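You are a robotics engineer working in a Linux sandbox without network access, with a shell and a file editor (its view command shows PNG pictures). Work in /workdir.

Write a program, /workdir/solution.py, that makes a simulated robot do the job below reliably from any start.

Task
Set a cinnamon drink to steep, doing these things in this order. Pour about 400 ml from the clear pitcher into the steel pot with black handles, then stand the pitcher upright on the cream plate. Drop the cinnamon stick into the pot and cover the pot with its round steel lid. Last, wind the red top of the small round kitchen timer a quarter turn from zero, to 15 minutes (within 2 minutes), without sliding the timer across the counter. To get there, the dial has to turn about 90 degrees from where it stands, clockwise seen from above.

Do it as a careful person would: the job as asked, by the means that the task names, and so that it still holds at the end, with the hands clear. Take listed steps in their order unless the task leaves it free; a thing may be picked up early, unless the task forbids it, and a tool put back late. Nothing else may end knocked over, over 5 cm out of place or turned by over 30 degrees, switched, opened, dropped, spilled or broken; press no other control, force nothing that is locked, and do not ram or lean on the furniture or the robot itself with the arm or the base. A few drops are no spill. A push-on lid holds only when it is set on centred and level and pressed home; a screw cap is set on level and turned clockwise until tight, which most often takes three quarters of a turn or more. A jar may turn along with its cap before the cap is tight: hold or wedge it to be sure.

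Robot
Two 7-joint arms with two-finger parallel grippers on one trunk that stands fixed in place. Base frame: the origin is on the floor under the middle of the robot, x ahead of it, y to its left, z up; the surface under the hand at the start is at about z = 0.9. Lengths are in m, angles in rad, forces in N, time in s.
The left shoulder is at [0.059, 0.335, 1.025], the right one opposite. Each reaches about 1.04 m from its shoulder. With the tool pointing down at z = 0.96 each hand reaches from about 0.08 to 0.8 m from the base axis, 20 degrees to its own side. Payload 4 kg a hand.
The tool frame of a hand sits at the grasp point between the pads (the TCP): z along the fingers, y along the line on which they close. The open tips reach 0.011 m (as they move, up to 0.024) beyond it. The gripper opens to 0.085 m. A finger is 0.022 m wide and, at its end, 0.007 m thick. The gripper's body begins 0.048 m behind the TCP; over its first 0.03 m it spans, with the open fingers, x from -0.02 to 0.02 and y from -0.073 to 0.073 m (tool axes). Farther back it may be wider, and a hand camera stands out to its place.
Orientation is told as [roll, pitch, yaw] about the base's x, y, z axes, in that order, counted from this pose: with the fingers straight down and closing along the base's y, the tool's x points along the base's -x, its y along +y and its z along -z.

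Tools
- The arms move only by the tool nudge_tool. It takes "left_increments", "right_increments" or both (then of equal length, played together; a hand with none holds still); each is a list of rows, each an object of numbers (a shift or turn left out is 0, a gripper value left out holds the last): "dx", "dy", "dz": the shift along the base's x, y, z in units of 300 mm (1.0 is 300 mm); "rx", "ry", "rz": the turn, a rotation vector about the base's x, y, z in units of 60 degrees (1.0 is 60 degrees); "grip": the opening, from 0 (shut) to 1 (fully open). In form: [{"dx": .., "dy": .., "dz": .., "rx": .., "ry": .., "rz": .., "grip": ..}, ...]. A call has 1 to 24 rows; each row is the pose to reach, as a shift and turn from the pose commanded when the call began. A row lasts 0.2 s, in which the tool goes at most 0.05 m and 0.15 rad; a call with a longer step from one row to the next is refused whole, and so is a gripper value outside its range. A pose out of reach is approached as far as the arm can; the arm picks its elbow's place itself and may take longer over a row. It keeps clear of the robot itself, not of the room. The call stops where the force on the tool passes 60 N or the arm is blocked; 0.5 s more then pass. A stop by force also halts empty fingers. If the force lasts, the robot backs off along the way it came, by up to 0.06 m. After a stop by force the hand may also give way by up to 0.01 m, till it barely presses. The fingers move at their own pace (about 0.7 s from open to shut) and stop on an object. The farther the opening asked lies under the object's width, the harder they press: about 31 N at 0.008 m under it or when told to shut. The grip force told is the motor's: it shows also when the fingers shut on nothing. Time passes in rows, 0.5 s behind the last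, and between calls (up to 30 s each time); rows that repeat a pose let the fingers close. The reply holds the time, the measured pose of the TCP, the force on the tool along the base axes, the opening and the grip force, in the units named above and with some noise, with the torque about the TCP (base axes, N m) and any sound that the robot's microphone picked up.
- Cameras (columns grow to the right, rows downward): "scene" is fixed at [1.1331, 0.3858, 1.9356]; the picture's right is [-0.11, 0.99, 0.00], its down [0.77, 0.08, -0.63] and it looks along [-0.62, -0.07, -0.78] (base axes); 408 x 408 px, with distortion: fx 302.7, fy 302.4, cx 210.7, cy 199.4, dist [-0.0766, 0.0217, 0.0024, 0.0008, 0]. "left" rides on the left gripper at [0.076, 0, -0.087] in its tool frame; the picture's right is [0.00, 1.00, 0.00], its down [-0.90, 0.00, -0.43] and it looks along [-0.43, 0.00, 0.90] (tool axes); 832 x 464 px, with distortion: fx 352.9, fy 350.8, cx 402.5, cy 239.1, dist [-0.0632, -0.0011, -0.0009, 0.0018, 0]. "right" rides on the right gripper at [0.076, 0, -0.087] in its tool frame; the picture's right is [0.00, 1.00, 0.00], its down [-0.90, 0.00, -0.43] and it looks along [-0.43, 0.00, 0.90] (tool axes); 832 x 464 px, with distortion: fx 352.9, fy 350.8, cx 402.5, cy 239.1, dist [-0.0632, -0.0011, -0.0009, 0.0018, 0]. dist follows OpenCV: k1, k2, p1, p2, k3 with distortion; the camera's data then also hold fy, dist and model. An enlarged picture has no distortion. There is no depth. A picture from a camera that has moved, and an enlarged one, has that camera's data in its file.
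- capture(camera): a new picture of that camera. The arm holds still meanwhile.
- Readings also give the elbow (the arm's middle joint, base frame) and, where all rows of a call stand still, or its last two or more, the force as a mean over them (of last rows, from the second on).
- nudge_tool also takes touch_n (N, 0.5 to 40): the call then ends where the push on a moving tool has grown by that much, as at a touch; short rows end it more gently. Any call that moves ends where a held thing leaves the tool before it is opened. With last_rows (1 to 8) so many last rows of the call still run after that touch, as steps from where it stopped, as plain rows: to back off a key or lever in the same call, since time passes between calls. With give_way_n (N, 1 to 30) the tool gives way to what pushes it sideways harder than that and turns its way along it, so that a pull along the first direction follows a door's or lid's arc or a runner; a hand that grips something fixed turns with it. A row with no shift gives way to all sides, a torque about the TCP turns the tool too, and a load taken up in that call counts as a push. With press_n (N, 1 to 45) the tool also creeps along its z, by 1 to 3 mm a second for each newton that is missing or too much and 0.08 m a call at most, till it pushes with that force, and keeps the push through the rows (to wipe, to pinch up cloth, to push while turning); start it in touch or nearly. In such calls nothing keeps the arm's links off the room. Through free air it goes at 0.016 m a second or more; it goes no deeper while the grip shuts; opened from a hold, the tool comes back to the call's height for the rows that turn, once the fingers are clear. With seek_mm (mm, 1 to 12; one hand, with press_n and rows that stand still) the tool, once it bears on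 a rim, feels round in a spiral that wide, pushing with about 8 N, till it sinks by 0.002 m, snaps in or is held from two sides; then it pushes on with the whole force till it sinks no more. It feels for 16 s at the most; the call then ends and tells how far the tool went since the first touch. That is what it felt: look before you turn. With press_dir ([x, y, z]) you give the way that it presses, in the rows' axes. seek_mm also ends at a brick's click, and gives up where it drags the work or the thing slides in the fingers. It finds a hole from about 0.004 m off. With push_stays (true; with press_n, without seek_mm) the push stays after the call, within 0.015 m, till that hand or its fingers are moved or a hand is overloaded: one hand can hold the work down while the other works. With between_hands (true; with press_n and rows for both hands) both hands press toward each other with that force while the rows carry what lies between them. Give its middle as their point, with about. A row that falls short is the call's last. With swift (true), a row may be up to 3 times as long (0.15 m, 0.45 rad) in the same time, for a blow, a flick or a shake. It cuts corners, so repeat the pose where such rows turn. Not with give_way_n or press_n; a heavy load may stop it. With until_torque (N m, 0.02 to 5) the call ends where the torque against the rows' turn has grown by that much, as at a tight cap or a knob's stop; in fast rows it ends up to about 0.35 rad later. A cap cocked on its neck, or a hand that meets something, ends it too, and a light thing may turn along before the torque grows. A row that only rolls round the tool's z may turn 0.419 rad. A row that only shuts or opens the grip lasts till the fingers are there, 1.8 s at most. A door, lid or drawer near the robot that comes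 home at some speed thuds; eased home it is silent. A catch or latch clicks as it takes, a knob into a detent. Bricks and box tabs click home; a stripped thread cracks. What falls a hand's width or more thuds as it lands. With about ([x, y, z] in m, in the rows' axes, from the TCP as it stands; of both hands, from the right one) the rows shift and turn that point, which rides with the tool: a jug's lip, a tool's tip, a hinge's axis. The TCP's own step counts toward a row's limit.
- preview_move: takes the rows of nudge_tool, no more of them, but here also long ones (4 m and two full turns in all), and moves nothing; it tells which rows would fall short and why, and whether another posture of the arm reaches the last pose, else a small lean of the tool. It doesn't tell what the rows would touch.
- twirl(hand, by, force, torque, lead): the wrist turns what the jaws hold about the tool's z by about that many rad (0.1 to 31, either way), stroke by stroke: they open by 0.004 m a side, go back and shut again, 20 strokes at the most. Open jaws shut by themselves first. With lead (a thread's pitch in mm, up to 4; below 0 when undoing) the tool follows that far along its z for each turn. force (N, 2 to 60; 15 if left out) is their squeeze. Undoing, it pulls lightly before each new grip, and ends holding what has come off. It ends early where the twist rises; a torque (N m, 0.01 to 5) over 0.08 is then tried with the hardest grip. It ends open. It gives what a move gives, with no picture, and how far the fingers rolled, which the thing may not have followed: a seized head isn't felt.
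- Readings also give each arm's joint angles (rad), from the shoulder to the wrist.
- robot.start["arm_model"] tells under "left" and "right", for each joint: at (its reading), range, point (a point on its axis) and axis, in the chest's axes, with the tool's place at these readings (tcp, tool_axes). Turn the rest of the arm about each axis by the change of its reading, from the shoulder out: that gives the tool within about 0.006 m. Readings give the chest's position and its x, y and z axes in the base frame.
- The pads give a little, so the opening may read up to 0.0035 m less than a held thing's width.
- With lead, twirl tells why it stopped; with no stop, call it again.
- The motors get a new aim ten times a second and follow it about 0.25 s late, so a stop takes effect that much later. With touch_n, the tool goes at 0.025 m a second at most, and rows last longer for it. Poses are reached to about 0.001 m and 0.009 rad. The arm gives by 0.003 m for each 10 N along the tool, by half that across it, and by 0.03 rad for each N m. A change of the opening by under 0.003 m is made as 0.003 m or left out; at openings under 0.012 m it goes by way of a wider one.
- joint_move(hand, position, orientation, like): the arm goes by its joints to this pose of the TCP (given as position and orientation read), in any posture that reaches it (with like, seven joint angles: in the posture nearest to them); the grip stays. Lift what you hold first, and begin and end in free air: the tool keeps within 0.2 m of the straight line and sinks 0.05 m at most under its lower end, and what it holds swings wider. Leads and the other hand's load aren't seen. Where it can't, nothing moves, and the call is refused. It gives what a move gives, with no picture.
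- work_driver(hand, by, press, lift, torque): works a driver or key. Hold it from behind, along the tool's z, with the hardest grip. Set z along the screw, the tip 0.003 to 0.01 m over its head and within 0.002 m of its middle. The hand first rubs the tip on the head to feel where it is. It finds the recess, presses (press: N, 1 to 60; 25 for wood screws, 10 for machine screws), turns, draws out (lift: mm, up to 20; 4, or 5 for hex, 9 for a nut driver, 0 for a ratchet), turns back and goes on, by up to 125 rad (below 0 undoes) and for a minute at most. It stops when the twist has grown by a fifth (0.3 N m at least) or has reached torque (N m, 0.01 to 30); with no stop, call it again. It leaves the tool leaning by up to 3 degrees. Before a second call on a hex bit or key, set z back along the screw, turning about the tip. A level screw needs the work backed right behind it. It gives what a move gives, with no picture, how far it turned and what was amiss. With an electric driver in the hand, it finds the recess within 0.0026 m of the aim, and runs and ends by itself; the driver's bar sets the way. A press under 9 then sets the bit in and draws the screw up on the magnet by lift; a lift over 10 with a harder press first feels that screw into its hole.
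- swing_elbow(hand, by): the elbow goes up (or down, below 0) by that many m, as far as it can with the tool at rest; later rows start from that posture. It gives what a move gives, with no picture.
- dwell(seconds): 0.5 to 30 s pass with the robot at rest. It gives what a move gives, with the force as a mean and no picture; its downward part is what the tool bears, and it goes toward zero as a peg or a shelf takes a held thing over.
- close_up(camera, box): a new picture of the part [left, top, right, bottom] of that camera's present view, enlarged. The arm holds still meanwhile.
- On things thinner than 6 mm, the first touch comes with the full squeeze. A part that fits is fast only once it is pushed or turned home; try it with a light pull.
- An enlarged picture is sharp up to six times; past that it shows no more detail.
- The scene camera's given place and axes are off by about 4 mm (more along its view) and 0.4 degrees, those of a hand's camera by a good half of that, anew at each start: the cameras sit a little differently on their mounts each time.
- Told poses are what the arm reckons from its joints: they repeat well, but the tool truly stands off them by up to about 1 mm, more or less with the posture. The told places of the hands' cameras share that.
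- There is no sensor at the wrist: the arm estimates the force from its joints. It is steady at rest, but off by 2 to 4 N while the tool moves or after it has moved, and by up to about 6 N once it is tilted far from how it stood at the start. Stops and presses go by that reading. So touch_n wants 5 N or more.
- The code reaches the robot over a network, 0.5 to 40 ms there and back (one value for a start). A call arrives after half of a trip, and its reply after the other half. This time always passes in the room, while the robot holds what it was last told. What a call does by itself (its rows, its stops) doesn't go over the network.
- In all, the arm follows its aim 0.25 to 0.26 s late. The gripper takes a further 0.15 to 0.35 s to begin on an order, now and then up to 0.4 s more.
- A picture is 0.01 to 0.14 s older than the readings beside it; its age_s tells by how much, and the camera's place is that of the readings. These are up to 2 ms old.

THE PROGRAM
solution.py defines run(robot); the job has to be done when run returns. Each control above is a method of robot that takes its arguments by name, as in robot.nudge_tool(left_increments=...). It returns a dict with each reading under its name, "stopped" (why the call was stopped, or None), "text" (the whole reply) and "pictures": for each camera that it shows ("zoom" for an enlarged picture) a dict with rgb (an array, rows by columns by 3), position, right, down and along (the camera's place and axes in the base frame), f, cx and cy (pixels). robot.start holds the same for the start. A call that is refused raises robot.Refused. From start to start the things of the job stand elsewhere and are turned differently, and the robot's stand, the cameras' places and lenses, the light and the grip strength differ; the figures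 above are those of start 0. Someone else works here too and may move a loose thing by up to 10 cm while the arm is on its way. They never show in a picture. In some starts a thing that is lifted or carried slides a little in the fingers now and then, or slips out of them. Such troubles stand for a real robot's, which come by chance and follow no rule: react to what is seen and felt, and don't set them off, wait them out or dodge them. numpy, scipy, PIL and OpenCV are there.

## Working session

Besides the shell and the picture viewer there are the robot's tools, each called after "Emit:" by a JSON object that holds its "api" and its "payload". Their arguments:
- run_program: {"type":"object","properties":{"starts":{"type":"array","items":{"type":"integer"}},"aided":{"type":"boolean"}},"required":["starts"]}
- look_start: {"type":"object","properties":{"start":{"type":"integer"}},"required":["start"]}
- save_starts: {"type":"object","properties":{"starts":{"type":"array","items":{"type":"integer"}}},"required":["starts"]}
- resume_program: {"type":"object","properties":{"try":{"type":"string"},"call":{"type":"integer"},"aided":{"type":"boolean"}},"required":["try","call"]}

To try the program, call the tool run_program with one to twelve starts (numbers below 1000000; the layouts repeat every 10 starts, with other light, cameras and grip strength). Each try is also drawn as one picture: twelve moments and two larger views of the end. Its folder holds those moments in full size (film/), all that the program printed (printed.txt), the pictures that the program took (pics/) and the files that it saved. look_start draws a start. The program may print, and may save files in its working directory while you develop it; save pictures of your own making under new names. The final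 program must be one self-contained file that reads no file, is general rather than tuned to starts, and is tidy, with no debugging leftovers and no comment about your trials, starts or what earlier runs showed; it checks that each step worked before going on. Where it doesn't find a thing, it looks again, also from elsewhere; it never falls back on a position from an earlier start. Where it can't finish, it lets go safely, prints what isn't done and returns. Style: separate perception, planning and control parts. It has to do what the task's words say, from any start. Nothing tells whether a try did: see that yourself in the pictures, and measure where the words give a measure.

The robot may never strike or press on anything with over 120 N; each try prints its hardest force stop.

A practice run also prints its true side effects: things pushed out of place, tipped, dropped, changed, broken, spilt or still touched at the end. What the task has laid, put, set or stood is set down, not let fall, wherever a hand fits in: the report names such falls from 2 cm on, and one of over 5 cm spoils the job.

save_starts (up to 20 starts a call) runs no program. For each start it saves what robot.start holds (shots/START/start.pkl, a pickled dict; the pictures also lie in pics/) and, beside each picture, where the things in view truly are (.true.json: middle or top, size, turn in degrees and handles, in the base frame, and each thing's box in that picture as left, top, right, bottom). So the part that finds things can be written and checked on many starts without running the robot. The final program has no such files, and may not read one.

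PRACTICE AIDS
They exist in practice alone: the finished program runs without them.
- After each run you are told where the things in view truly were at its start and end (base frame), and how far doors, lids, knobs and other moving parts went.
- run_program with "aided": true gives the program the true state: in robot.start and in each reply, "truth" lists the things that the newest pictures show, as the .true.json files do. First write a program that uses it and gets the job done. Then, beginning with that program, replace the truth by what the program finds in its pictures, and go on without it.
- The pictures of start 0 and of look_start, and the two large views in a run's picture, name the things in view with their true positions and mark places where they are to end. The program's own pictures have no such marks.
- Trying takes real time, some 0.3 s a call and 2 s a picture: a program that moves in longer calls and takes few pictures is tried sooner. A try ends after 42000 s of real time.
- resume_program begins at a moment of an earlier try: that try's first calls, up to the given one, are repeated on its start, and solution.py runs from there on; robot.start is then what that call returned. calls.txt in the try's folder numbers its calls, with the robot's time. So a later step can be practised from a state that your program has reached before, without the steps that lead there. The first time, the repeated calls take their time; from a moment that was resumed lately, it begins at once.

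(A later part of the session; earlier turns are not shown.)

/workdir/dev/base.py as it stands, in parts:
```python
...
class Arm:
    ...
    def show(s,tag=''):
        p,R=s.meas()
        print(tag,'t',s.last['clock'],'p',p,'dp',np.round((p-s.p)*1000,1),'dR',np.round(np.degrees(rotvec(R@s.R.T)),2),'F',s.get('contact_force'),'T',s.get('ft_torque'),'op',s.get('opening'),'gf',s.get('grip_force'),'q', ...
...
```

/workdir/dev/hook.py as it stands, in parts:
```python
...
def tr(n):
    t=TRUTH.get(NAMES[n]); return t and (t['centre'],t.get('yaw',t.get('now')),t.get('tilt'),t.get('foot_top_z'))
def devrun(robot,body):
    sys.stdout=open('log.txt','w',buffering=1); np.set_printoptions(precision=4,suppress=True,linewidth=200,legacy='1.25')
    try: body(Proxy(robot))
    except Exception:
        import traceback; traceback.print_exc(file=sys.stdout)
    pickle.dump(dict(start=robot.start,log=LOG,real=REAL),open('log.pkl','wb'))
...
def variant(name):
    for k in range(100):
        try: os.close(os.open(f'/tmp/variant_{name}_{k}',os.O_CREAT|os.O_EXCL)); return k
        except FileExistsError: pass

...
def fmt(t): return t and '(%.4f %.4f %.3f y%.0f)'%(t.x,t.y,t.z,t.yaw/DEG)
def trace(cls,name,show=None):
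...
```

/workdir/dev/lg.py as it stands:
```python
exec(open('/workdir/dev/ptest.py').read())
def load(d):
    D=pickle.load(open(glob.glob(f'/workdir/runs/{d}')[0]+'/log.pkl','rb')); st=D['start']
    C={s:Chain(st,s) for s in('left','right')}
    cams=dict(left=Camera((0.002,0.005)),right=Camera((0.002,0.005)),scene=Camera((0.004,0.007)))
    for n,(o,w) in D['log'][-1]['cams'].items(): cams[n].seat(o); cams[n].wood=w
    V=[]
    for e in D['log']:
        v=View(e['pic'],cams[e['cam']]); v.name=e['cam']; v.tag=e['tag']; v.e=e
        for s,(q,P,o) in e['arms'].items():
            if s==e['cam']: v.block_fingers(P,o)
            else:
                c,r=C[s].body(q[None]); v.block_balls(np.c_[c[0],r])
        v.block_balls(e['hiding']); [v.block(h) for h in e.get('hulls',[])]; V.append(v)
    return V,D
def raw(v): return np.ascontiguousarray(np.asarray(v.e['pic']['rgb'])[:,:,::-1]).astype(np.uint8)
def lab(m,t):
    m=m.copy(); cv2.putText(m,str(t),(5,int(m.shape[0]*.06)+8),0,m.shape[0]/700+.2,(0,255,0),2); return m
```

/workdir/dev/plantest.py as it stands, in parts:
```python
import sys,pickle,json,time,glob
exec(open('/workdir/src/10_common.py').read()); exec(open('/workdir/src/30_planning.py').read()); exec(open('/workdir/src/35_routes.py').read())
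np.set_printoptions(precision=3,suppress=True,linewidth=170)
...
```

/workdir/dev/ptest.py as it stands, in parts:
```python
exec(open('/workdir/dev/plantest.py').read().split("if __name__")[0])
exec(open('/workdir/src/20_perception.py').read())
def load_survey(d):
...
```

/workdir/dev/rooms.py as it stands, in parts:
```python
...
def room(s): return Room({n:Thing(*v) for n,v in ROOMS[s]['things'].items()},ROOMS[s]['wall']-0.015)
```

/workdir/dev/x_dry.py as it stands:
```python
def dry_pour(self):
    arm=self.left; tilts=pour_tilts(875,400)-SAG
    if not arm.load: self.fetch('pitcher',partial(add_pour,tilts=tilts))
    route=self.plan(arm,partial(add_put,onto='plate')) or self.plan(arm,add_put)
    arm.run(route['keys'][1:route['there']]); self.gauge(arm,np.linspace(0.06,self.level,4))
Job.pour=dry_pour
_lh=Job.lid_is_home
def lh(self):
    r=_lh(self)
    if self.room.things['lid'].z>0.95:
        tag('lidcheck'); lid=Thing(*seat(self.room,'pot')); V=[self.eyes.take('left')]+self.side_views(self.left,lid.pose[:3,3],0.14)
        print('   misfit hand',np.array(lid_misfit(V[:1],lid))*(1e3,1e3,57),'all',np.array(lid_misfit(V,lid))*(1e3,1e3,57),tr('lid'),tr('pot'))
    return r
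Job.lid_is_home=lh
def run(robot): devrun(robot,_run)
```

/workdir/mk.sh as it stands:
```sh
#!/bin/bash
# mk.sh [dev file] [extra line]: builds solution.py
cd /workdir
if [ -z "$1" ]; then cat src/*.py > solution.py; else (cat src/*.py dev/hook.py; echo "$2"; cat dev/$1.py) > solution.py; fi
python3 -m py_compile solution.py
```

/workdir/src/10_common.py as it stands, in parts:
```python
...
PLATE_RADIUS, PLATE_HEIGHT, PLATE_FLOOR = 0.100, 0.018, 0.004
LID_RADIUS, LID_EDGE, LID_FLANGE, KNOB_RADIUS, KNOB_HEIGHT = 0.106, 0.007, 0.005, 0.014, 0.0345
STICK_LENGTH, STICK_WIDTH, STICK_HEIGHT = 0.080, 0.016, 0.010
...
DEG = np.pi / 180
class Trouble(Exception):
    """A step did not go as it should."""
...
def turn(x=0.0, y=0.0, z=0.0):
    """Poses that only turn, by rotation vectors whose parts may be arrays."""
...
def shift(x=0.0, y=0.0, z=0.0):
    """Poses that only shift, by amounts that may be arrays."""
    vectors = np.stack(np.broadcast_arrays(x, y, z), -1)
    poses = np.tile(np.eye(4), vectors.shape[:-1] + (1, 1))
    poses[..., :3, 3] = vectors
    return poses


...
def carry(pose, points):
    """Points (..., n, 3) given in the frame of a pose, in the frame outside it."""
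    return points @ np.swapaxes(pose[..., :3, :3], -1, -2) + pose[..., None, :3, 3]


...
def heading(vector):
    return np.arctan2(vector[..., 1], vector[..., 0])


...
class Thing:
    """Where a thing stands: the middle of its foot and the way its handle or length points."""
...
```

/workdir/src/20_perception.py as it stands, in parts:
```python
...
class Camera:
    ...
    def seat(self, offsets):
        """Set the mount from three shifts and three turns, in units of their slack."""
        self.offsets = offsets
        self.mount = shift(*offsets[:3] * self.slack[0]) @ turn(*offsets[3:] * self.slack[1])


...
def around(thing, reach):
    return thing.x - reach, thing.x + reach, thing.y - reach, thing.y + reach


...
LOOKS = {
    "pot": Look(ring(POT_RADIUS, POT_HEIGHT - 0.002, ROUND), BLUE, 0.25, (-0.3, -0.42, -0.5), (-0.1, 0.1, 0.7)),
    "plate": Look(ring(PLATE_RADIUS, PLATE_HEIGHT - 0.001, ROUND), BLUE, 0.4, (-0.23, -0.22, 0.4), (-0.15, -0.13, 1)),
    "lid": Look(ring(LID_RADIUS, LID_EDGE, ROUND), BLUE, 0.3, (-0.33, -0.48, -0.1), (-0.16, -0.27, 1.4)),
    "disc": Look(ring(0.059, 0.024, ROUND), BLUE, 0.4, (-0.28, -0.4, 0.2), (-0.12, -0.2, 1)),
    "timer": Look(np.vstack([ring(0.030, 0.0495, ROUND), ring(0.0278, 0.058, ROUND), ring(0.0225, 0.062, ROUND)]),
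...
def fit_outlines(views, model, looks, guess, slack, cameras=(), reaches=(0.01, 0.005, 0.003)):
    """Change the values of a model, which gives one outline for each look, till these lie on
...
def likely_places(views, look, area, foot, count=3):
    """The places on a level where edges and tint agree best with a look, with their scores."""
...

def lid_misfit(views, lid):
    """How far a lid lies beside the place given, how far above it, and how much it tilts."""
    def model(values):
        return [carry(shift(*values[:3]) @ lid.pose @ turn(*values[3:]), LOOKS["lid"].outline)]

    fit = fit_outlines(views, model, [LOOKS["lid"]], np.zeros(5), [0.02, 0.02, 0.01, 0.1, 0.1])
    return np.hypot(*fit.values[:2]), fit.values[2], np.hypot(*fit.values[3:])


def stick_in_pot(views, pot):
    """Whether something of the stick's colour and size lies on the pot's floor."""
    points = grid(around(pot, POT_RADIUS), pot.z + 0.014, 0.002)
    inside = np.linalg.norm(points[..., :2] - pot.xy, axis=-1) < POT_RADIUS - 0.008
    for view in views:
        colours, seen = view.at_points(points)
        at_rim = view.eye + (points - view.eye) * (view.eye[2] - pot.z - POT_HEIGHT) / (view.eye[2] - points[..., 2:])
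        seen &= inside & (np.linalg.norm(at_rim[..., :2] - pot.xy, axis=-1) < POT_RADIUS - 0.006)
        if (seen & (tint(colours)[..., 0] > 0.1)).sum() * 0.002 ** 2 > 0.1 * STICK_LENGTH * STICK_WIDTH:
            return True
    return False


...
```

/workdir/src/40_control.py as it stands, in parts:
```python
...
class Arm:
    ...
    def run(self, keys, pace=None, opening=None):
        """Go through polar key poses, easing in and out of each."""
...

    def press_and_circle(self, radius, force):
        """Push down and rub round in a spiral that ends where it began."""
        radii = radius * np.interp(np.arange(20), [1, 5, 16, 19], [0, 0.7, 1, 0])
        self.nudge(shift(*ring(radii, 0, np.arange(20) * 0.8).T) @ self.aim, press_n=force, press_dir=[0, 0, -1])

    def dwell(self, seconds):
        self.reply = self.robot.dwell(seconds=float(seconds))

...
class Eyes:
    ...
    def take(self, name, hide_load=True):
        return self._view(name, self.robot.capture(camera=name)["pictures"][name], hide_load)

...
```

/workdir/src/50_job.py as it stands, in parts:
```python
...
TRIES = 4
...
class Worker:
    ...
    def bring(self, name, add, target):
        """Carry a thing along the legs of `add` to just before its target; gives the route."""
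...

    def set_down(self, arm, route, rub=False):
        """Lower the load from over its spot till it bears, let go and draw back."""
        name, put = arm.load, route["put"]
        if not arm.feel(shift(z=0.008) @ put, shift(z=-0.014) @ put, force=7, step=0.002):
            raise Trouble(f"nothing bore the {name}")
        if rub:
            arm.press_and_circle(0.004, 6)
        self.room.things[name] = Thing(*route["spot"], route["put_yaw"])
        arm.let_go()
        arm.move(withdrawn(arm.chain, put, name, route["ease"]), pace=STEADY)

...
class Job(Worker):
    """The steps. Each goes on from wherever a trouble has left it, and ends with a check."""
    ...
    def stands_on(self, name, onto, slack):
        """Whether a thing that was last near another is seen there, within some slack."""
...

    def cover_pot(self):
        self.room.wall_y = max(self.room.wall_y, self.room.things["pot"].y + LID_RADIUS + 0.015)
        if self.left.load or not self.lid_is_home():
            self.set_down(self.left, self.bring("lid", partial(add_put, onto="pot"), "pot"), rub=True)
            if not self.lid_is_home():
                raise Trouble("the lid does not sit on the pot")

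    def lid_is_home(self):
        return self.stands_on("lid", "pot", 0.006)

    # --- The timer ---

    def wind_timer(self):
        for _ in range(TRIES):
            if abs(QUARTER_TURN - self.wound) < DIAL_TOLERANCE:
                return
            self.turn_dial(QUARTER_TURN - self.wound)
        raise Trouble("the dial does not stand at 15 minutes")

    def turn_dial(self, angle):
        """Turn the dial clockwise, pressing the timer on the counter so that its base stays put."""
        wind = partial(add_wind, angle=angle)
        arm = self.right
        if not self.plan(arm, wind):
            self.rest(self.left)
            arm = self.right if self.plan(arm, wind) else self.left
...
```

```bash
cd /workdir; python3 - <<'E'
import re
def sub(f,a,b):
    s=open(f).read(); assert s.count(a)==1,(f,a,s.count(a)); open(f,'w').write(s.replace(a,b))
p='src/20_perception.py'; s=open(p).read()
a=s.index('def lid_misfit'); b=s.index('def stick_in_pot')
s=s[:a]+'''def fit_lid(views, lid):
    """A lid that may lie askew, and its slope as a vector downhill; both are None if it doesn't show."""
    def model(values):
        return [carry(shift(*values[:3]) @ turn(-values[4], values[3]), LOOKS["lid"].outline)]

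    fit = fit_outlines(views, model, [LOOKS["lid"]], [lid.x, lid.y, lid.z, 0, 0], [0.02, 0.02, 0.01, 0.1, 0.1],
                       reaches=(0.014, 0.008, 0.005, 0.003))
    if fit.sight < 0.3 or fit.support < 0.6:
        return None, None
    return Thing(*fit.values[:3]), fit.values[3:]


'''+s[b:]
open(p,'w').write(s)
p='src/40_control.py'; s=open(p).read()
a=s.index('    def press_and_circle'); b=s.index('    def dwell')
open(p,'w').write(s[:a]+s[b:])
p='src/50_job.py'
sub(p,'def set_down(self, arm, route, rub=False):','def set_down(self, arm, route):')
sub(p,'''        if rub:
            arm.press_and_circle(0.004, 6)
''','')
s=open(p).read()
a=s.index('    def cover_pot'); b=s.index('    # --- The timer ---')
s=s[:a]+'''    def cover_pot(self):
        self.room.wall_y = max(self.room.wall_y, self.room.things["pot"].y + LID_RADIUS + 0.025)
        for _ in range(TRIES):
            self.set_down(self.left, self.bring("lid", partial(add_put, onto="pot"), "pot"))
            if self.lid_is_home():
                return
        if not self.stands_on("lid", "pot", 0.008):
            raise Trouble("the lid does not sit on the pot")
        print("The lid covers the pot, but its edge may ride on the rim")

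    def lid_is_home(self):
        """Whether the lid that the hand has just left lies level in the pot's mouth. One that
        rides on the rim slopes toward the pot's middle, which tells where to set it next."""
        lid, slope = fit_lid([self.eyes.take("left")], self.room.things["lid"])
        if lid is None:
            self.lost.add("lid")
            return False
        self.room.things["lid"], pot = lid, self.room.things["pot"]
        if lid.z + LID_RADIUS * np.linalg.norm(slope) < seat(self.room, "pot")[2] + 0.4 * LID_FLANGE:
            return True
        downhill = slope / np.linalg.norm(slope)
        pot.x, pot.y = pot.xy + downhill * max(1.6 * LID_PLAY - (pot.xy - lid.xy) @ downhill, 0)
        return False

'''+s[b:]
open(p,'w').write(s)
sub('src/10_common.py','LID_RADIUS, LID_EDGE, LID_FLANGE, KNOB_RADIUS, KNOB_HEIGHT = 0.106, 0.007, 0.005, 0.014, 0.0345',
'LID_RADIUS, LID_EDGE, LID_FLANGE, LID_PLAY = 0.106, 0.007, 0.005, 0.0016\nKNOB_RADIUS, KNOB_HEIGHT = 0.014, 0.0345')
s=open('dev/hook.py').read()
s=re.sub(r"trace\(Arm,'press_and_circle'.*\n","trace(Job,'lid_is_home',lambda J,r:f\"{r} lid {fmt(J.room.things['lid'])} pot {fmt(J.room.things['pot'])} true {tr('lid')} {tr('pot')}\")\n",s)
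open('dev/hook.py','w').write(s)
s=open('dev/x_dry.py').read()
s=s[:s.index('_lh=')]+'def run(robot): devrun(robot,_run)\n'
open('dev/x_dry.py','w').write(s)
open('dev/x_full.py','w').write('def run(robot): devrun(robot,_run)\n')
E
./mk.sh; cat > dev/lidfit.py <<'E'
import sys,glob,os; sys.path.insert(0,'dev')
from lg import *
for d in sorted(glob.glob('runs/020_*')+glob.glob('runs/019_*')):
    V,_=load(os.path.basename(d))
    for i,v in enumerate(V):
        if v.tag!='lidcheck' or v.name!='left': continue
        if V[i-1].tag=='lidcheck' and V[i-1].name=='left': continue
        T=v.e['truth']; r=v.e['room']; lid,s=fit_lid([v],Thing(*r['pot'][:2],1.003))
        off=np.array(T['steel pot']['centre'][:2])-T['steel pot lid']['centre'][:2]
        print(d[5:],lid and 'high %.1f down %4.0f'%(1e3*(lid.z+.106*np.hypot(*s)-1.003),heading(s)/DEG),'| true tilt %d off %.1f dir %4.0f'%(T['steel pot lid']['tilt'],1e3*np.hypot(*off),heading(off)/DEG),lid and np.round(1e3*(lid.xy-T['steel pot lid']['centre'][:2]),1))
E
head -20 dev/ptest.py; python3 dev/lidfit.py
```

```text
exec(open('/workdir/dev/plantest.py').read().split("if __name__")[0])
exec(open('/workdir/src/20_perception.py').read())
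def load_survey(d):
    D=pickle.load(open(d+'/log.pkl','rb')); st=D['start']
    C={s:Chain(st,s) for s in('left','right')}
    cams=dict(left=Camera((0.002,0.005)),right=Camera((0.002,0.005)),scene=Camera((0.004,0.007)))
    def pose(s):
        P=shift(*st[s+'_position']); P[:3,:3]=Rotation.from_euler('xyz',st[s+'_orientation']).as_matrix()@np.diag([-1,1,-1]); return P
    log=[dict(cam=c,pic=p,L=(np.array(st['left_joint angles']),pose('left'),0.085),R=(np.array(st['right_joint angles']),pose('right'),0.085)) for c,p in st['pictures'].items() if c!='scene']+D['log']
    views=[]
    for e in log:
        v=View(e['pic'],cams[e['cam']]); v.name=e['cam']
        for s,k in(('left','L'),('right','R')):
            q,P,o=e[k]
            if s==e['cam']: v.block_fingers(P,o)
            else:
                c,r=C[s].body(q[None]); v.block_balls(np.c_[c[0],r])
        views.append(v)
    for n,c in cams.items(): learn_wood(c,[v for v in views if v.name==n])
    return views,cams,true_room(int(d.split('start')[1])%10).things
019_start1 high 0.1 down  -10 | true tilt 0 off 1.0 dir  -90 [-0.3 -1.5]
019_start17 high 0.6 down   70 | true tilt 0 off 1.0 dir  -90 [-0.7 -0.1]
019_start4 high -0.6 down  -96 | true tilt 0 off 1.4 dir -135 [ 0.3 -1.6]
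019_start6 high 0.0 down   86 | true tilt 0 off 1.0 dir  180 [-0.4  0.7]
019_start8 high -0.2 down    3 | true tilt 0 off 1.0 dir  -90 [-0.3 -0.4]
019_start9 high -0.5 down  100 | true tilt 0 off 1.4 dir -135 [-0.1 -1.7]
020_start10 high 7.2 down -150 | true tilt 2 off 6.7 dir -153 [-0.4  0.3]
020_start10 high 0.5 down   66 | true tilt 0 off 0.0 dir    0 [-1.2  0.2]
020_start10 high 5.2 down  135 | true tilt 1 off 1.4 dir  135 [-1.  -0.7]
020_start10 high 61.8 down  112 | true tilt 3 off 11.2 dir   27 [-10.4  17.9]
020_start10 high 5.4 down -119 | true tilt 2 off 5.8 dir -149 [-0.3  1.2]
020_start10 high 0.7 down  -69 | true tilt 0 off 1.4 dir   45 [-0.5 -0.1]
020_start2 high 6.1 down    1 | true tilt 2 off 4.0 dir    0 [-0.8 -1.6]
020_start2 high 5.8 down  149 | true tilt 1 off 1.4 dir  135 [-1.  -1.5]
020_start2 high 6.5 down -134 | true tilt 2 off 3.2 dir -108 [-0.2 -0.4]
020_start2 high 10.2 down  174 | true tilt 3 off 14.0 dir  176 [-0.4 -0.4]
020_start2 high 7.4 down  -97 | true tilt 2 off 5.1 dir  -79 [-2.  -0.7]
020_start2 high 0.3 down  176 | true tilt 0 off 0.0 dir    0 [-0.8 -0.8]
020_start8 high 7.4 down  -95 | true tilt 2 off 5.0 dir  -90 [-1.1  1.6]
020_start8 high 8.3 down  -61 | true tilt 2 off 8.6 dir  -54 [-0.8  1. ]
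020_start8 high 0.1 down  179 | true tilt 0 off 1.4 dir   45 [-0.2 -0. ]
020_start8 high 10.3 down -141 | true tilt 3 off 12.2 dir -145 [0.1 1.3]
020_start8 high 6.0 down   48 | true tilt 2 off 7.8 dir   40 [-2.3 -0.5]
020_start8 high 0.3 down -169 | true tilt 0 off 1.4 dir -135 [-0.7 -0.2]
020_start9 high 5.5 down   23 | true tilt 2 off 2.8 dir   45 [-0.3 -1.2]
020_start9 high 3.1 down -109 | true tilt 1 off 3.0 dir  -90 [ 0.7 -0.5]
020_start9 high 8.7 down -101 | true tilt 1 off 3.0 dir  -90 [-0.8 -5. ]
020_start9 high 9.1 down -103 | true tilt 1 off 3.0 dir  -90 [-0.9 -5.1]
020_start9 high 8.8 down -101 | true tilt 1 off 3.0 dir  -90 [-0.8 -4.9]
020_start9 high 9.0 down -101 | true tilt 1 off 3.0 dir  -90 [-0.7 -5.1]
```

```bash
cd /workdir; python3 - <<'E'
p='src/20_perception.py'; s=open(p).read()
a=s.index('    fit = fit_outlines(views, model, [LOOKS["lid"]], [lid.x'); b=s.index('    return Thing(*fit.values[:3])')
s=s[:a]+'''    fits = [fit_outlines(views, model, [LOOKS["lid"]], [*place.xy, lid.z, 0, 0], [0.02, 0.02, 0.005, 0.04, 0.04],
                         reaches=(0.01, 0.006, 0.004, 0.003))
            for _, place in likely_places(views, LOOKS["lid"], around(lid, LID_RADIUS + 0.04), lid.z, 1) + [(0, lid)]]
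    fit = max(fits, key=lambda fit: fit.support)
    if fit.sight < 0.3 or fit.support < 0.6 or np.linalg.norm(fit.values[3:]) > 6 * DEG:
        return None, None
'''+s[b:]
open(p,'w').write(s)
E
python3 dev/lidfit.py | cut -c1-100 | sed -n 7,26p
```

```text
020_start10 high 6.5 down -155 | true tilt 2 off 6.7 dir -153 [-0.2  0.5]
020_start10 high 0.5 down  -60 | true tilt 0 off 0.0 dir    0 [-1.2  0.2]
020_start10 high 3.9 down  119 | true tilt 1 off 1.4 dir  135 [-0.5 -1.1]
020_start10 high 5.9 down   19 | true tilt 3 off 11.2 dir   27 [-3.9 -1.6]
020_start10 high 4.0 down -112 | true tilt 2 off 5.8 dir -149 [0.  1.7]
020_start10 high 0.5 down  172 | true tilt 0 off 1.4 dir   45 [-0.5 -0.1]
020_start2 high 4.1 down  -10 | true tilt 2 off 4.0 dir    0 [-1.8 -1.8]
020_start2 high 5.6 down  149 | true tilt 1 off 1.4 dir  135 [-0.9 -1.5]
020_start2 high 6.4 down -134 | true tilt 2 off 3.2 dir -108 [-0.2 -0.4]
020_start2 high 10.3 down  174 | true tilt 3 off 14.0 dir  176 [-0.4 -0.4]
020_start2 high 6.9 down  -90 | true tilt 2 off 5.1 dir  -79 [-1.8 -0.4]
020_start2 high 0.2 down -179 | true tilt 0 off 0.0 dir    0 [-0.8 -0.8]
020_start8 high 6.6 down  -96 | true tilt 2 off 5.0 dir  -90 [-1.1  2. ]
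020_start8 high 7.6 down  -64 | true tilt 2 off 8.6 dir  -54 [-1.1  1.3]
020_start8 high 0.2 down -154 | true tilt 0 off 1.4 dir   45 [-0.2 -0. ]
020_start8 high 10.2 down -143 | true tilt 3 off 12.2 dir -145 [0.1 1.4]
020_start8 high 5.3 down   34 | true tilt 2 off 7.8 dir   40 [-2.4 -0.9]
020_start8 high 0.1 down -119 | true tilt 0 off 1.4 dir -135 [-0.6 -0.2]
020_start9 high 3.1 down   59 | true tilt 2 off 2.8 dir   45 [-1.4 -1.4]
020_start9 high 2.0 down  -87 | true tilt 1 off 3.0 dir  -90 [ 0.9 -0.1]
```

```bash
cd /workdir; python3 - <<'E'
p='src/20_perception.py'; s=open(p).read()
a=s.index('    fits = [fit_outlines(views, model, [LOOKS["lid"]], [*place.xy'); b=s.index('    if fit.sight < 0.3 or fit.support < 0.6 or')
s=s[:a]+'''    look = LOOKS["lid"]
    (_, rough), = likely_places(views, look, around(lid, LID_RADIUS + 0.04), lid.z, 1)
    fit = fit_outlines(views, model, [look], [*rough.xy, lid.z, 0, 0], [0.02, 0.02, 0.01, 0.1, 0.1],
                       reaches=(0.008, 0.006, 0.004, 0.003))
'''+s[b:]
s=s.replace('turn(-values[4], values[3]), LOOKS["lid"].outline)]','turn(-values[4], values[3]), look.outline)]')
open(p,'w').write(s)
E
python3 dev/lidfit.py | cut -c1-100 | sed -n 1,26p
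```

```text
019_start1 high 0.4 down  -18 | true tilt 0 off 1.0 dir  -90 [-0.2 -1.6]
019_start17 high 0.8 down   63 | true tilt 0 off 1.0 dir  -90 [-0.7 -0.1]
019_start4 high -0.4 down  -88 | true tilt 0 off 1.4 dir -135 [ 0.3 -1.7]
019_start6 high 0.0 down   78 | true tilt 0 off 1.0 dir  180 [-0.4  0.7]
019_start8 high -0.1 down  -10 | true tilt 0 off 1.0 dir  -90 [-0.3 -0.5]
019_start9 high -0.5 down   84 | true tilt 0 off 1.4 dir -135 [ 0.  -1.7]
020_start10 high 7.1 down -151 | true tilt 2 off 6.7 dir -153 [-0.3  0.3]
020_start10 high 0.6 down   50 | true tilt 0 off 0.0 dir    0 [-1.1  0.3]
020_start10 high 5.0 down  135 | true tilt 1 off 1.4 dir  135 [-0.9 -0.8]
020_start10 high 8.1 down   18 | true tilt 3 off 11.2 dir   27 [-3.  -1.3]
020_start10 high 4.4 down  -97 | true tilt 2 off 5.8 dir -149 [0.  1.5]
020_start10 high 0.7 down  -39 | true tilt 0 off 1.4 dir   45 [-0.5 -0.1]
020_start2 high 5.3 down   -2 | true tilt 2 off 4.0 dir    0 [-1.2 -1.7]
020_start2 high 5.7 down  148 | true tilt 1 off 1.4 dir  135 [-1.  -1.5]
020_start2 high 6.4 down -134 | true tilt 2 off 3.2 dir -108 [-0.2 -0.4]
020_start2 high 10.2 down  174 | true tilt 3 off 14.0 dir  176 [-0.4 -0.4]
020_start2 high 7.2 down  -96 | true tilt 2 off 5.1 dir  -79 [-1.9 -0.6]
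020_start2 high 0.3 down  179 | true tilt 0 off 0.0 dir    0 [-0.8 -0.8]
020_start8 high 7.3 down  -97 | true tilt 2 off 5.0 dir  -90 [-1.1  1.7]
020_start8 high 8.1 down  -63 | true tilt 2 off 8.6 dir  -54 [-1.   1.1]
020_start8 high 0.3 down -164 | true tilt 0 off 1.4 dir   45 [-0.3 -0.1]
020_start8 high 10.3 down -142 | true tilt 3 off 12.2 dir -145 [0.1 1.4]
020_start8 high 5.7 down   51 | true tilt 2 off 7.8 dir   40 [-2.4 -0.6]
020_start8 high 0.3 down  179 | true tilt 0 off 1.4 dir -135 [-0.7 -0.2]
020_start9 high 4.8 down   39 | true tilt 2 off 2.8 dir   45 [-0.7 -1. ]
020_start9 high 2.7 down  -96 | true tilt 1 off 3.0 dir  -90 [ 0.9 -0.3]
```

```bash
cd /workdir; sed -i 's/seat(self.room, "pot")\[2\] + 0.4 \* LID_FLANGE/seat(self.room, "pot")[2] + LID_FLANGE \/ 3/' src/50_job.py
cat > dev/x_dry2.py <<'E'
E
python3 - <<'E'
s=open('/workdir/dev/x_dry.py').read()
s=s.replace('def run(robot)','''_cp=Job.cover_pot
def cp(self):
    if not hasattr(self,'did'):
        self.did=1; a=np.random.default_rng(variant('lid2')).uniform(0,6.3); p=self.room.things['pot']; p.x+=0.005*np.cos(a); p.y+=0.005*np.sin(a)
    _cp(self)
Job.cover_pot=cp
def run(robot)''')
open('/workdir/dev/x_dry2.py','w').write(s)
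E
./mk.sh x_dry2
```

```text
(no output)
```

Emit:
{"api": "run_program", "payload": {"starts": [20,21,22,24,25,27,28,29], "aided": true}}

```text
start 20: the program ran to its end; ended at 250 s after 157 calls; force stops 0; side effects: none; picture: runs/021_start20/film.png
truly, at the start (base frame, m): plastic pitcher middle [0.318, 0.234, 1.0], turned 180.0 degrees; steel pot middle [0.565, 0.729, 0.954], turned 164.0 degrees; plastic plate middle [0.603, 0.283, 0.909], turned -4.0 degrees; cinnamon stick middle [0.541, 0.087, 0.905], turned -7.0 degrees; steel pot lid middle [0.551, -0.123, 0.919], turned -175.0 degrees; dial middle [0.28, -0.058, 0.948], turned to 0.0 degrees (shut 0.0, open 355.0); kitchen timer middle [0.28, -0.058, 0.917], turned 164.0 degrees
truly, at the end (base frame, m): plastic pitcher middle [0.619, 0.272, 1.005], turned 150.0 degrees; steel pot middle [0.565, 0.729, 0.954], turned 164.0 degrees; plastic plate middle [0.603, 0.283, 0.909], turned -4.0 degrees; steel pot lid middle [0.565, 0.728, 1.023], turned -95.0 degrees; dial middle [0.282, -0.055, 0.948], turned to 87.2 degrees (shut 0.0, open 355.0); kitchen timer middle [0.282, -0.055, 0.917], turned 151.0 degrees
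truly, parts that move: dial turns from 0 (shut) to 355 (open) degrees: 0 at the start, 0 to 88.7 on the way, 87.2 at the end; front right burner knob turns from 0 (shut) to 160 (open) degrees: -0 at the start, -0 to -0 on the way, -0 at the end

start 21: the program ran to its end; ended at 279 s after 133 calls; force stops 0; side effects: none; picture: runs/021_start21/film.png
truly, at the start (base frame, m): plastic pitcher middle [0.255, 0.314, 1.0], turned 78.0 degrees; steel pot middle [0.34, 0.665, 0.954], turned -117.0 degrees; plastic plate middle [0.588, 0.112, 0.909], turned -161.0 degrees; cinnamon stick middle [0.279, 0.061, 0.905], turned 119.0 degrees; steel pot lid middle [0.49, -0.209, 0.919], turned 163.0 degrees; dial middle [0.4, -0.011, 0.948], turned to 0.0 degrees (shut 0.0, open 355.0); kitchen timer middle [0.4, -0.011, 0.917], turned -137.0 degrees
truly, at the end (base frame, m): plastic pitcher middle [0.255, 0.314, 1.0], turned 78.0 degrees; steel pot middle [0.34, 0.665, 0.954], turned -117.0 degrees; plastic plate middle [0.588, 0.112, 0.909], turned -161.0 degrees; cinnamon stick middle [0.279, 0.061, 0.905], turned 119.0 degrees; steel pot lid middle [0.49, -0.209, 0.919], turned 163.0 degrees; dial middle [0.4, -0.011, 0.948], turned to 0.0 degrees (shut 0.0, open 355.0); kitchen timer middle [0.4, -0.011, 0.917], turned -137.0 degrees
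truly, parts that move: dial turns from 0 (shut) to 355 (open) degrees: 0 at the start, 0 to 0 on the way, 0 at the end

start 22: the program ran to its end; ended at 238 s after 139 calls; force stops 0; side effects: none; picture: runs/021_start22/film.png
truly, at the start (base frame, m): plastic pitcher middle [0.403, 0.119, 1.0], turned -119.0 degrees; steel pot middle [0.469, 0.651, 0.954], turned -82.0 degrees; plastic plate middle [0.67, 0.09, 0.909], turned 88.0 degrees; cinnamon stick middle [0.221, 0.221, 0.905], turned 23.0 degrees; steel pot lid middle [0.635, -0.263, 0.919], turned 118.0 degrees; dial middle [0.302, -0.327, 0.948], turned to 0.0 degrees (shut 0.0, open 355.0); kitchen timer middle [0.302, -0.327, 0.917], turned 85.0 degrees
truly, at the end (base frame, m): plastic pitcher middle [0.675, 0.071, 1.005], turned 109.0 degrees; steel pot middle [0.468, 0.653, 0.954], turned -82.0 degrees; plastic plate middle [0.67, 0.09, 0.909], turned 88.0 degrees; steel pot lid middle [0.469, 0.653, 1.023], turned -163.0 degrees; dial middle [0.304, -0.327, 0.948], turned to 88.0 degrees (shut 0.0, open 355.0); kitchen timer middle [0.304, -0.327, 0.917], turned 84.0 degrees
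truly, parts that move: dial turns from 0 (shut) to 355 (open) degrees: 0 at the start, 0 to 90.4 on the way, 88 at the end; front right burner knob turns from 0 (shut) to 160 (open) degrees: -0 at the start, -0 to -0 on the way, -0 at the end

start 24: the program ran to its end; ended at 384 s after 240 calls; force stops 0; side effects: none; picture: runs/021_start24/film.png
truly, at the start (base frame, m): plastic pitcher middle [0.419, 0.339, 1.0], turned -137.0 degrees; steel pot middle [0.546, 0.831, 0.954], turned 90.0 degrees; plastic plate middle [0.653, 0.399, 0.909], turned 5.0 degrees; cinnamon stick middle [0.603, 0.231, 0.905], turned -163.0 degrees; steel pot lid middle [0.52, -0.05, 0.919], turned 107.0 degrees; dial middle [0.368, 0.162, 0.948], turned to 0.0 degrees (shut 0.0, open 355.0); kitchen timer middle [0.368, 0.162, 0.917], turned -83.0 degrees
truly, at the end (base frame, m): plastic pitcher middle [0.672, 0.394, 1.005], turned 174.0 degrees; steel pot middle [0.547, 0.829, 0.954], turned 90.0 degrees; plastic plate middle [0.653, 0.399, 0.909], turned 5.0 degrees; steel pot lid middle [0.549, 0.828, 1.025], turned -170.0 degrees; dial middle [0.37, 0.163, 0.948], turned to 87.0 degrees (shut 0.0, open 355.0); kitchen timer middle [0.37, 0.163, 0.917], turned -112.0 degrees
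truly, parts that move: dial turns from 0 (shut) to 355 (open) degrees: 0 at the start, 0 to 88.6 on the way, 87 at the end; front right burner knob turns from 0 (shut) to 160 (open) degrees: -0 at the start, -0 to -0 on the way, -0 at the end; back right burner knob turns from 0 (shut) to 160 (open) degrees: 0 at the start, 0 to 0 on the way, 0 at the end

start 25: the program ran to its end; ended at 302 s after 184 calls; force stops 0; side effects: none; picture: runs/021_start25/film.png
truly, at the start (base frame, m): plastic pitcher middle [0.485, 0.336, 1.0], turned -91.0 degrees; steel pot middle [0.606, 0.673, 0.954], turned -115.0 degrees; plastic plate middle [0.746, 0.26, 0.909], turned 0.0 degrees; cinnamon stick middle [0.321, 0.125, 0.905], turned -64.0 degrees; steel pot lid middle [0.654, -0.199, 0.919], turned -167.0 degrees; dial middle [0.421, -0.109, 0.948], turned to 0.0 degrees (shut 0.0, open 355.0); kitchen timer middle [0.421, -0.109, 0.917], turned -99.0 degrees
truly, at the end (base frame, m): plastic pitcher middle [0.755, 0.247, 1.005], turned 130.0 degrees; steel pot middle [0.606, 0.673, 0.954], turned -115.0 degrees; plastic plate middle [0.746, 0.26, 0.909], turned 0.0 degrees; steel pot lid middle [0.605, 0.671, 1.023], turned -90.0 degrees; dial middle [0.433, -0.101, 0.948], turned to 86.0 degrees (shut 0.0, open 355.0); kitchen timer middle [0.433, -0.101, 0.917], turned -163.0 degrees
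truly, parts that move: dial turns from 0 (shut) to 355 (open) degrees: 0 at the start, 0 to 88 on the way, 86 at the end; front right burner knob turns from 0 (shut) to 160 (open) degrees: -0 at the start, -0 to -0 on the way, -0 at the end

start 27: the program ran to its end; ended at 239 s after 150 calls; force stops 0; side effects: none; picture: runs/021_start27/film.png
truly, at the start (base frame, m): plastic pitcher middle [0.328, 0.307, 1.0], turned -157.0 degrees; steel pot middle [0.371, 0.681, 0.954], turned -126.0 degrees; plastic plate middle [0.62, 0.334, 0.909], turned 70.0 degrees; cinnamon stick middle [0.439, 0.178, 0.905], turned 116.0 degrees; steel pot lid middle [0.437, -0.16, 0.919], turned -15.0 degrees; dial middle [0.296, 0.05, 0.948], turned to 0.0 degrees (shut 0.0, open 355.0); kitchen timer middle [0.296, 0.05, 0.917], turned 111.0 degrees
truly, at the end (base frame, m): plastic pitcher middle [0.636, 0.324, 1.005], turned 154.0 degrees; steel pot middle [0.371, 0.681, 0.954], turned -126.0 degrees; plastic plate middle [0.62, 0.334, 0.909], turned 70.0 degrees; steel pot lid middle [0.37, 0.682, 1.025], turned 85.0 degrees; dial middle [0.297, 0.051, 0.948], turned to 89.9 degrees (shut 0.0, open 355.0); kitchen timer middle [0.297, 0.051, 0.917], turned 110.0 degrees
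truly, parts that move: dial turns from 0 (shut) to 355 (open) degrees: 0 at the start, 0 to 91.3 on the way, 89.9 at the end; front right burner knob turns from 0 (shut) to 160 (open) degrees: -0 at the start, -0 to -0 on the way, -0 at the end; back right burner knob turns from 0 (shut) to 160 (open) degrees: 0 at the start, 0 to 0 on the way, 0 at the end

start 28: the program ran to its end; ended at 244 s after 145 calls; force stops 1, the hardest at 60 N; side effects: none; picture: runs/021_start28/film.png
truly, at the start (base frame, m): plastic pitcher middle [0.319, 0.21, 1.0], turned -81.0 degrees; steel pot middle [0.601, 0.777, 0.954], turned 139.0 degrees; plastic plate middle [0.538, 0.271, 0.909], turned -179.0 degrees; cinnamon stick middle [0.566, 0.053, 0.905], turned -128.0 degrees; steel pot lid middle [0.548, -0.245, 0.919], turned 15.0 degrees; dial middle [0.361, -0.206, 0.948], turned to 0.0 degrees (shut 0.0, open 355.0); kitchen timer middle [0.361, -0.206, 0.917], turned 170.0 degrees
truly, at the end (base frame, m): plastic pitcher middle [0.525, 0.282, 1.005], turned -49.0 degrees; steel pot middle [0.601, 0.777, 0.954], turned 139.0 degrees; plastic plate middle [0.538, 0.271, 0.909], turned -179.0 degrees; steel pot lid middle [0.602, 0.777, 1.023], turned 115.0 degrees; dial middle [0.362, -0.207, 0.948], turned to 89.9 degrees (shut 0.0, open 355.0); kitchen timer middle [0.362, -0.207, 0.917], turned 169.0 degrees
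truly, parts that move: dial turns from 0 (shut) to 355 (open) degrees: 0 at the start, 0 to 92 on the way, 89.9 at the end; front right burner knob turns from 0 (shut) to 160 (open) degrees: -0 at the start, -0 to -0 on the way, -0 at the end

start 29: the program ran to its end; ended at 285 s after 166 calls; force stops 0; side effects: none; picture: runs/021_start29/film.png
truly, at the start (base frame, m): plastic pitcher middle [0.413, 0.39, 1.0], turned -86.0 degrees; steel pot middle [0.525, 0.843, 0.954], turned 11.0 degrees; plastic plate middle [0.607, 0.311, 0.909], turned 94.0 degrees; cinnamon stick middle [0.395, 0.155, 0.905], turned 97.0 degrees; steel pot lid middle [0.672, 0.05, 0.919], turned 65.0 degrees; dial middle [0.35, 0.016, 0.948], turned to 0.0 degrees (shut 0.0, open 355.0); kitchen timer middle [0.35, 0.016, 0.917], turned 27.0 degrees
truly, at the end (base frame, m): plastic pitcher middle [0.614, 0.293, 1.005], turned 114.0 degrees; steel pot middle [0.526, 0.841, 0.954], turned 11.0 degrees; plastic plate middle [0.607, 0.311, 0.909], turned 94.0 degrees; steel pot lid middle [0.527, 0.843, 1.025], turned 144.0 degrees; dial middle [0.35, 0.016, 0.948], turned to 89.7 degrees (shut 0.0, open 355.0); kitchen timer middle [0.35, 0.016, 0.917], turned 27.0 degrees
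truly, parts that move: dial turns from 0 (shut) to 355 (open) degrees: 0 at the start, 0 to 91.6 on the way, 89.7 at the end; front right burner knob turns from 0 (shut) to 160 (open) degrees: -0 at the start, -0 to -0 on the way, -0 at the end
```

```bash
cd /workdir; cut -c1-230 runs/021_start21/log.txt | head -40; echo; echo 28; grep -n -B4 -A6 "60\b.*N\|passed\|Trouble" runs/021_start28/log.txt | cut -c1-230 | head -50
```

```text
  18.6-  60.1 look_around  
Trouble: the pitcher is nowhere to be seen
  60.1-  60.1 recover  
  60.1-  96.8 look_around  
  96.8- 135.2 look_around  
Trouble: the pitcher is nowhere to be seen
 135.2- 135.2 recover  
 135.2- 172.0 look_around  
 172.0- 210.5 look_around  
Trouble: the pitcher is nowhere to be seen
 210.5- 210.5 recover  
 210.5- 245.7 look_around  
 245.7- 278.8 look_around  
Trouble: the pitcher is nowhere to be seen
 278.8- 278.8 recover  
Not done: find the things
Not done: pour the drink
Not done: stand the pitcher on the plate
Not done: drop the stick in
Not done: cover the pot
Not done: wind the timer

28
3-Done: find the things
4-  76.1-  76.1 confirm left pitcher True (0.3216 0.1923 0.900 y90) views17 true ([0.319, 0.21, 1.0], -81.0, 0, [0.9, 1.1])
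5-  76.1-  79.8 feel  touched False z-end 0.0001 F [ 0.2 -0.4 -1. ] op 0.0299
6-  59.2-  81.1 close_on left pitcher True op 0.0049 gf 24.8 lean 12 ar 110 cost 3.76
7:   !! nudge_tool stopped in row 2 (left hand): the force on the tool passed its limit at 60 N (the readings are from after the stop); the commanded pose is now the measured one []
8:Trouble: the left arm stopped: stopped in row 2 (left hand): the force on the tool passed its limit at 60 N (the readings are from after the stop); the commanded pose is now the measured one
9-  84.2-  86.4 recover  
10-  86.4-  86.4 confirm left pitcher True (0.3169 0.1906 0.900 y87) views22 true ([0.313, 0.209, 1.0], -82.0, 0, [0.9, 1.1])
11-  90.2-  90.2 confirm left pitcher True (0.3145 0.1905 0.900 y87) views27 true ([0.313, 0.209, 1.0], -82.0, 0, [0.9, 1.1])
12-  90.2-  93.8 feel  touched False z-end -0.0005 F [0.3 0.2 0.6] op 0.0296
13-  86.4-  95.2 close_on left pitcher True op 0.0055 gf 25.9 lean 12 ar 110 cost 3.70
14- 101.8- 101.8 gauge left level 0.1169 poured 24 foot [0.5353 0.2681 0.9342] up [0.0075 0.0176 0.9998] true ([0.524, 0.282, 1.035], -49.0, 1, [0.933, 1.136])
```

```bash
cd /workdir; for s in 20 22 24 25 27 28 29; do echo == $s; grep -h "lid_is_home\|Trouble\|ride" runs/021_start$s/log.txt | cut -c1-230; done
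```

```text
== 20
 157.8- 157.8 lid_is_home  False lid (0.5631 0.7211 1.005 y0) pot (0.5625 0.7246 0.900 y165) true ([0.563, 0.723, 1.026], -95.0, 2, [1.002, 1.049]) ([0.565, 0.729, 0.954], 164.0, 0, [0.9, 1.008])
 175.6- 175.6 lid_is_home  False lid (0.5627 0.7241 1.006 y0) pot (0.5628 0.7266 0.900 y165) true ([0.564, 0.725, 1.026], -95.0, 2, [1.002, 1.051]) ([0.565, 0.729, 0.954], 164.0, 0, [0.9, 1.008])
 194.4- 194.4 lid_is_home  True lid (0.5653 0.7268 1.002 y0) pot (0.5628 0.7266 0.900 y165) true ([0.565, 0.728, 1.023], -95.0, 0, [1.003, 1.042]) ([0.565, 0.729, 0.954], 164.0, 0, [0.9, 1.008])
== 22
 163.0- 163.0 lid_is_home  False lid (0.4632 0.6507 1.006 y0) pot (0.4656 0.6520 0.900 y99) true ([0.465, 0.651, 1.026], -163.0, 2, [1.002, 1.049]) ([0.469, 0.651, 0.954], -82.0, 0, [0.9, 1.008])
 180.8- 180.8 lid_is_home  False lid (0.4651 0.6521 1.006 y0) pot (0.4675 0.6512 0.900 y99) true ([0.467, 0.652, 1.025], -163.0, 1, [1.002, 1.049]) ([0.469, 0.651, 0.954], -82.0, 0, [0.9, 1.008])
 198.6- 198.6 lid_is_home  True lid (0.4679 0.6534 1.003 y0) pot (0.4675 0.6512 0.900 y99) true ([0.469, 0.653, 1.023], -163.0, 0, [1.003, 1.042]) ([0.468, 0.653, 0.954], -82.0, 0, [0.9, 1.008])
== 24
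Trouble: the left arm stopped: stopped in row 17 (left hand): the held thing left the tool; the commanded pose is now the measured one
 170.6- 170.6 lid_is_home  False lid (0.5507 0.8284 1.007 y0) pot (0.5483 0.8276 0.900 y270) true ([0.551, 0.83, 1.026], -173.0, 2, [1.002, 1.049]) ([0.546, 0.831, 0.954], 90.0, 0, [0.9, 1.008])
 193.9- 193.9 lid_is_home  False lid (0.5485 0.8247 1.006 y0) pot (0.5483 0.8276 0.900 y270) true ([0.549, 0.826, 1.026], -171.0, 2, [1.002, 1.049]) ([0.546, 0.829, 0.954], 90.0, 0, [0.9, 1.008])
 218.2- 218.2 lid_is_home  False lid (0.5501 0.8253 1.007 y0) pot (0.5480 0.8277 0.900 y270) true ([0.55, 0.827, 1.026], -170.0, 2, [1.002, 1.05]) ([0.547, 0.829, 0.954], 90.0, 0, [0.9, 1.008])
 242.7- 242.7 lid_is_home  False lid (0.5491 0.8262 1.006 y0) pot (0.5464 0.8275 0.900 y270) true ([0.549, 0.828, 1.025], -170.0, 2, [1.002, 1.049]) ([0.547, 0.829, 0.954], 90.0, 0, [0.9, 1.008])
The lid covers the pot, but its edge may ride on the rim
Trouble: the dial does not stand at 15 minutes
== 25
 161.3- 161.3 lid_is_home  False lid (0.6077 0.6718 1.005 y0) pot (0.6051 0.6708 0.900 y66) true ([0.608, 0.674, 1.025], -89.0, 1, [1.002, 1.049]) ([0.606, 0.673, 0.954], -115.0, 0, [0.9, 1.008])
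 181.2- 181.2 lid_is_home  True lid (0.6045 0.6700 1.003 y0) pot (0.6051 0.6708 0.900 y66) true ([0.605, 0.671, 1.023], -90.0, 0, [1.003, 1.042]) ([0.606, 0.673, 0.954], -115.0, 0, [0.9, 1.008])
Trouble: the dial does not stand at 15 minutes
== 27
 155.6- 155.6 lid_is_home  False lid (0.3692 0.6867 1.006 y0) pot (0.3674 0.6846 0.900 y54) true ([0.37, 0.686, 1.026], 85.0, 2, [1.002, 1.05]) ([0.371, 0.681, 0.954], -126.0, 0, [0.9, 1.008])
 173.6- 173.6 lid_is_home  False lid (0.3664 0.6852 1.006 y0) pot (0.3684 0.6834 0.900 y54) true ([0.366, 0.685, 1.026], 85.0, 2, [1.001, 1.051]) ([0.371, 0.681, 0.954], -126.0, 0, [0.9, 1.008])
 190.0- 190.0 lid_is_home  False lid (0.3685 0.6835 1.006 y0) pot (0.3702 0.6815 0.900 y54) true ([0.368, 0.684, 1.026], 85.0, 2, [1.001, 1.051]) ([0.371, 0.681, 0.954], -126.0, 0, [0.9, 1.008])
 206.7- 206.7 lid_is_home  False lid (0.3703 0.6822 1.005 y0) pot (0.3715 0.6799 0.900 y54) true ([0.37, 0.682, 1.025], 85.0, 2, [1.002, 1.049]) ([0.371, 0.681, 0.954], -126.0, 0, [0.9, 1.008])
The lid covers the pot, but its edge may ride on the rim
== 28
Trouble: the left arm stopped: stopped in row 2 (left hand): the force on the tool passed its limit at 60 N (the readings are from after the stop); the commanded pose is now the measured one
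 179.3- 179.3 lid_is_home  False lid (0.5966 0.7741 1.007 y0) pot (0.5992 0.7750 0.900 y318) true ([0.597, 0.775, 1.026], 116.0, 2, [1.003, 1.049]) ([0.601, 0.777, 0.954], 139.0, 0, [0.9, 1.008])
 204.0- 204.0 lid_is_home  True lid (0.6011 0.7771 1.004 y0) pot (0.5992 0.7750 0.900 y318) true ([0.602, 0.777, 1.023], 115.0, 0, [1.003, 1.042]) ([0.601, 0.777, 0.954], 139.0, 0, [0.9, 1.008])
== 29
 165.3- 165.3 lid_is_home  False lid (0.5226 0.8365 1.007 y0) pot (0.5240 0.8387 0.900 y12) true ([0.523, 0.838, 1.026], 145.0, 2, [1.002, 1.05]) ([0.525, 0.843, 0.954], 11.0, 0, [0.9, 1.008])
 189.5- 189.5 lid_is_home  False lid (0.5255 0.8388 1.006 y0) pot (0.5229 0.8397 0.900 y12) true ([0.527, 0.84, 1.025], 144.0, 2, [1.002, 1.049]) ([0.526, 0.842, 0.954], 11.0, 0, [0.9, 1.008])
 214.8- 214.8 lid_is_home  False lid (0.5235 0.8399 1.005 y0) pot (0.5256 0.8414 0.900 y12) true ([0.524, 0.84, 1.025], 144.0, 2, [1.002, 1.049]) ([0.527, 0.841, 0.954], 11.0, 0, [0.9, 1.008])
 239.3- 239.3 lid_is_home  False lid (0.5264 0.8436 1.004 y0) pot (0.5256 0.8411 0.900 y12) true ([0.527, 0.843, 1.025], 144.0, 1, [1.002, 1.048]) ([0.526, 0.841, 0.954], 11.0, 0, [0.9, 1.008])
The lid covers the pot, but its edge may ride on the rim
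```

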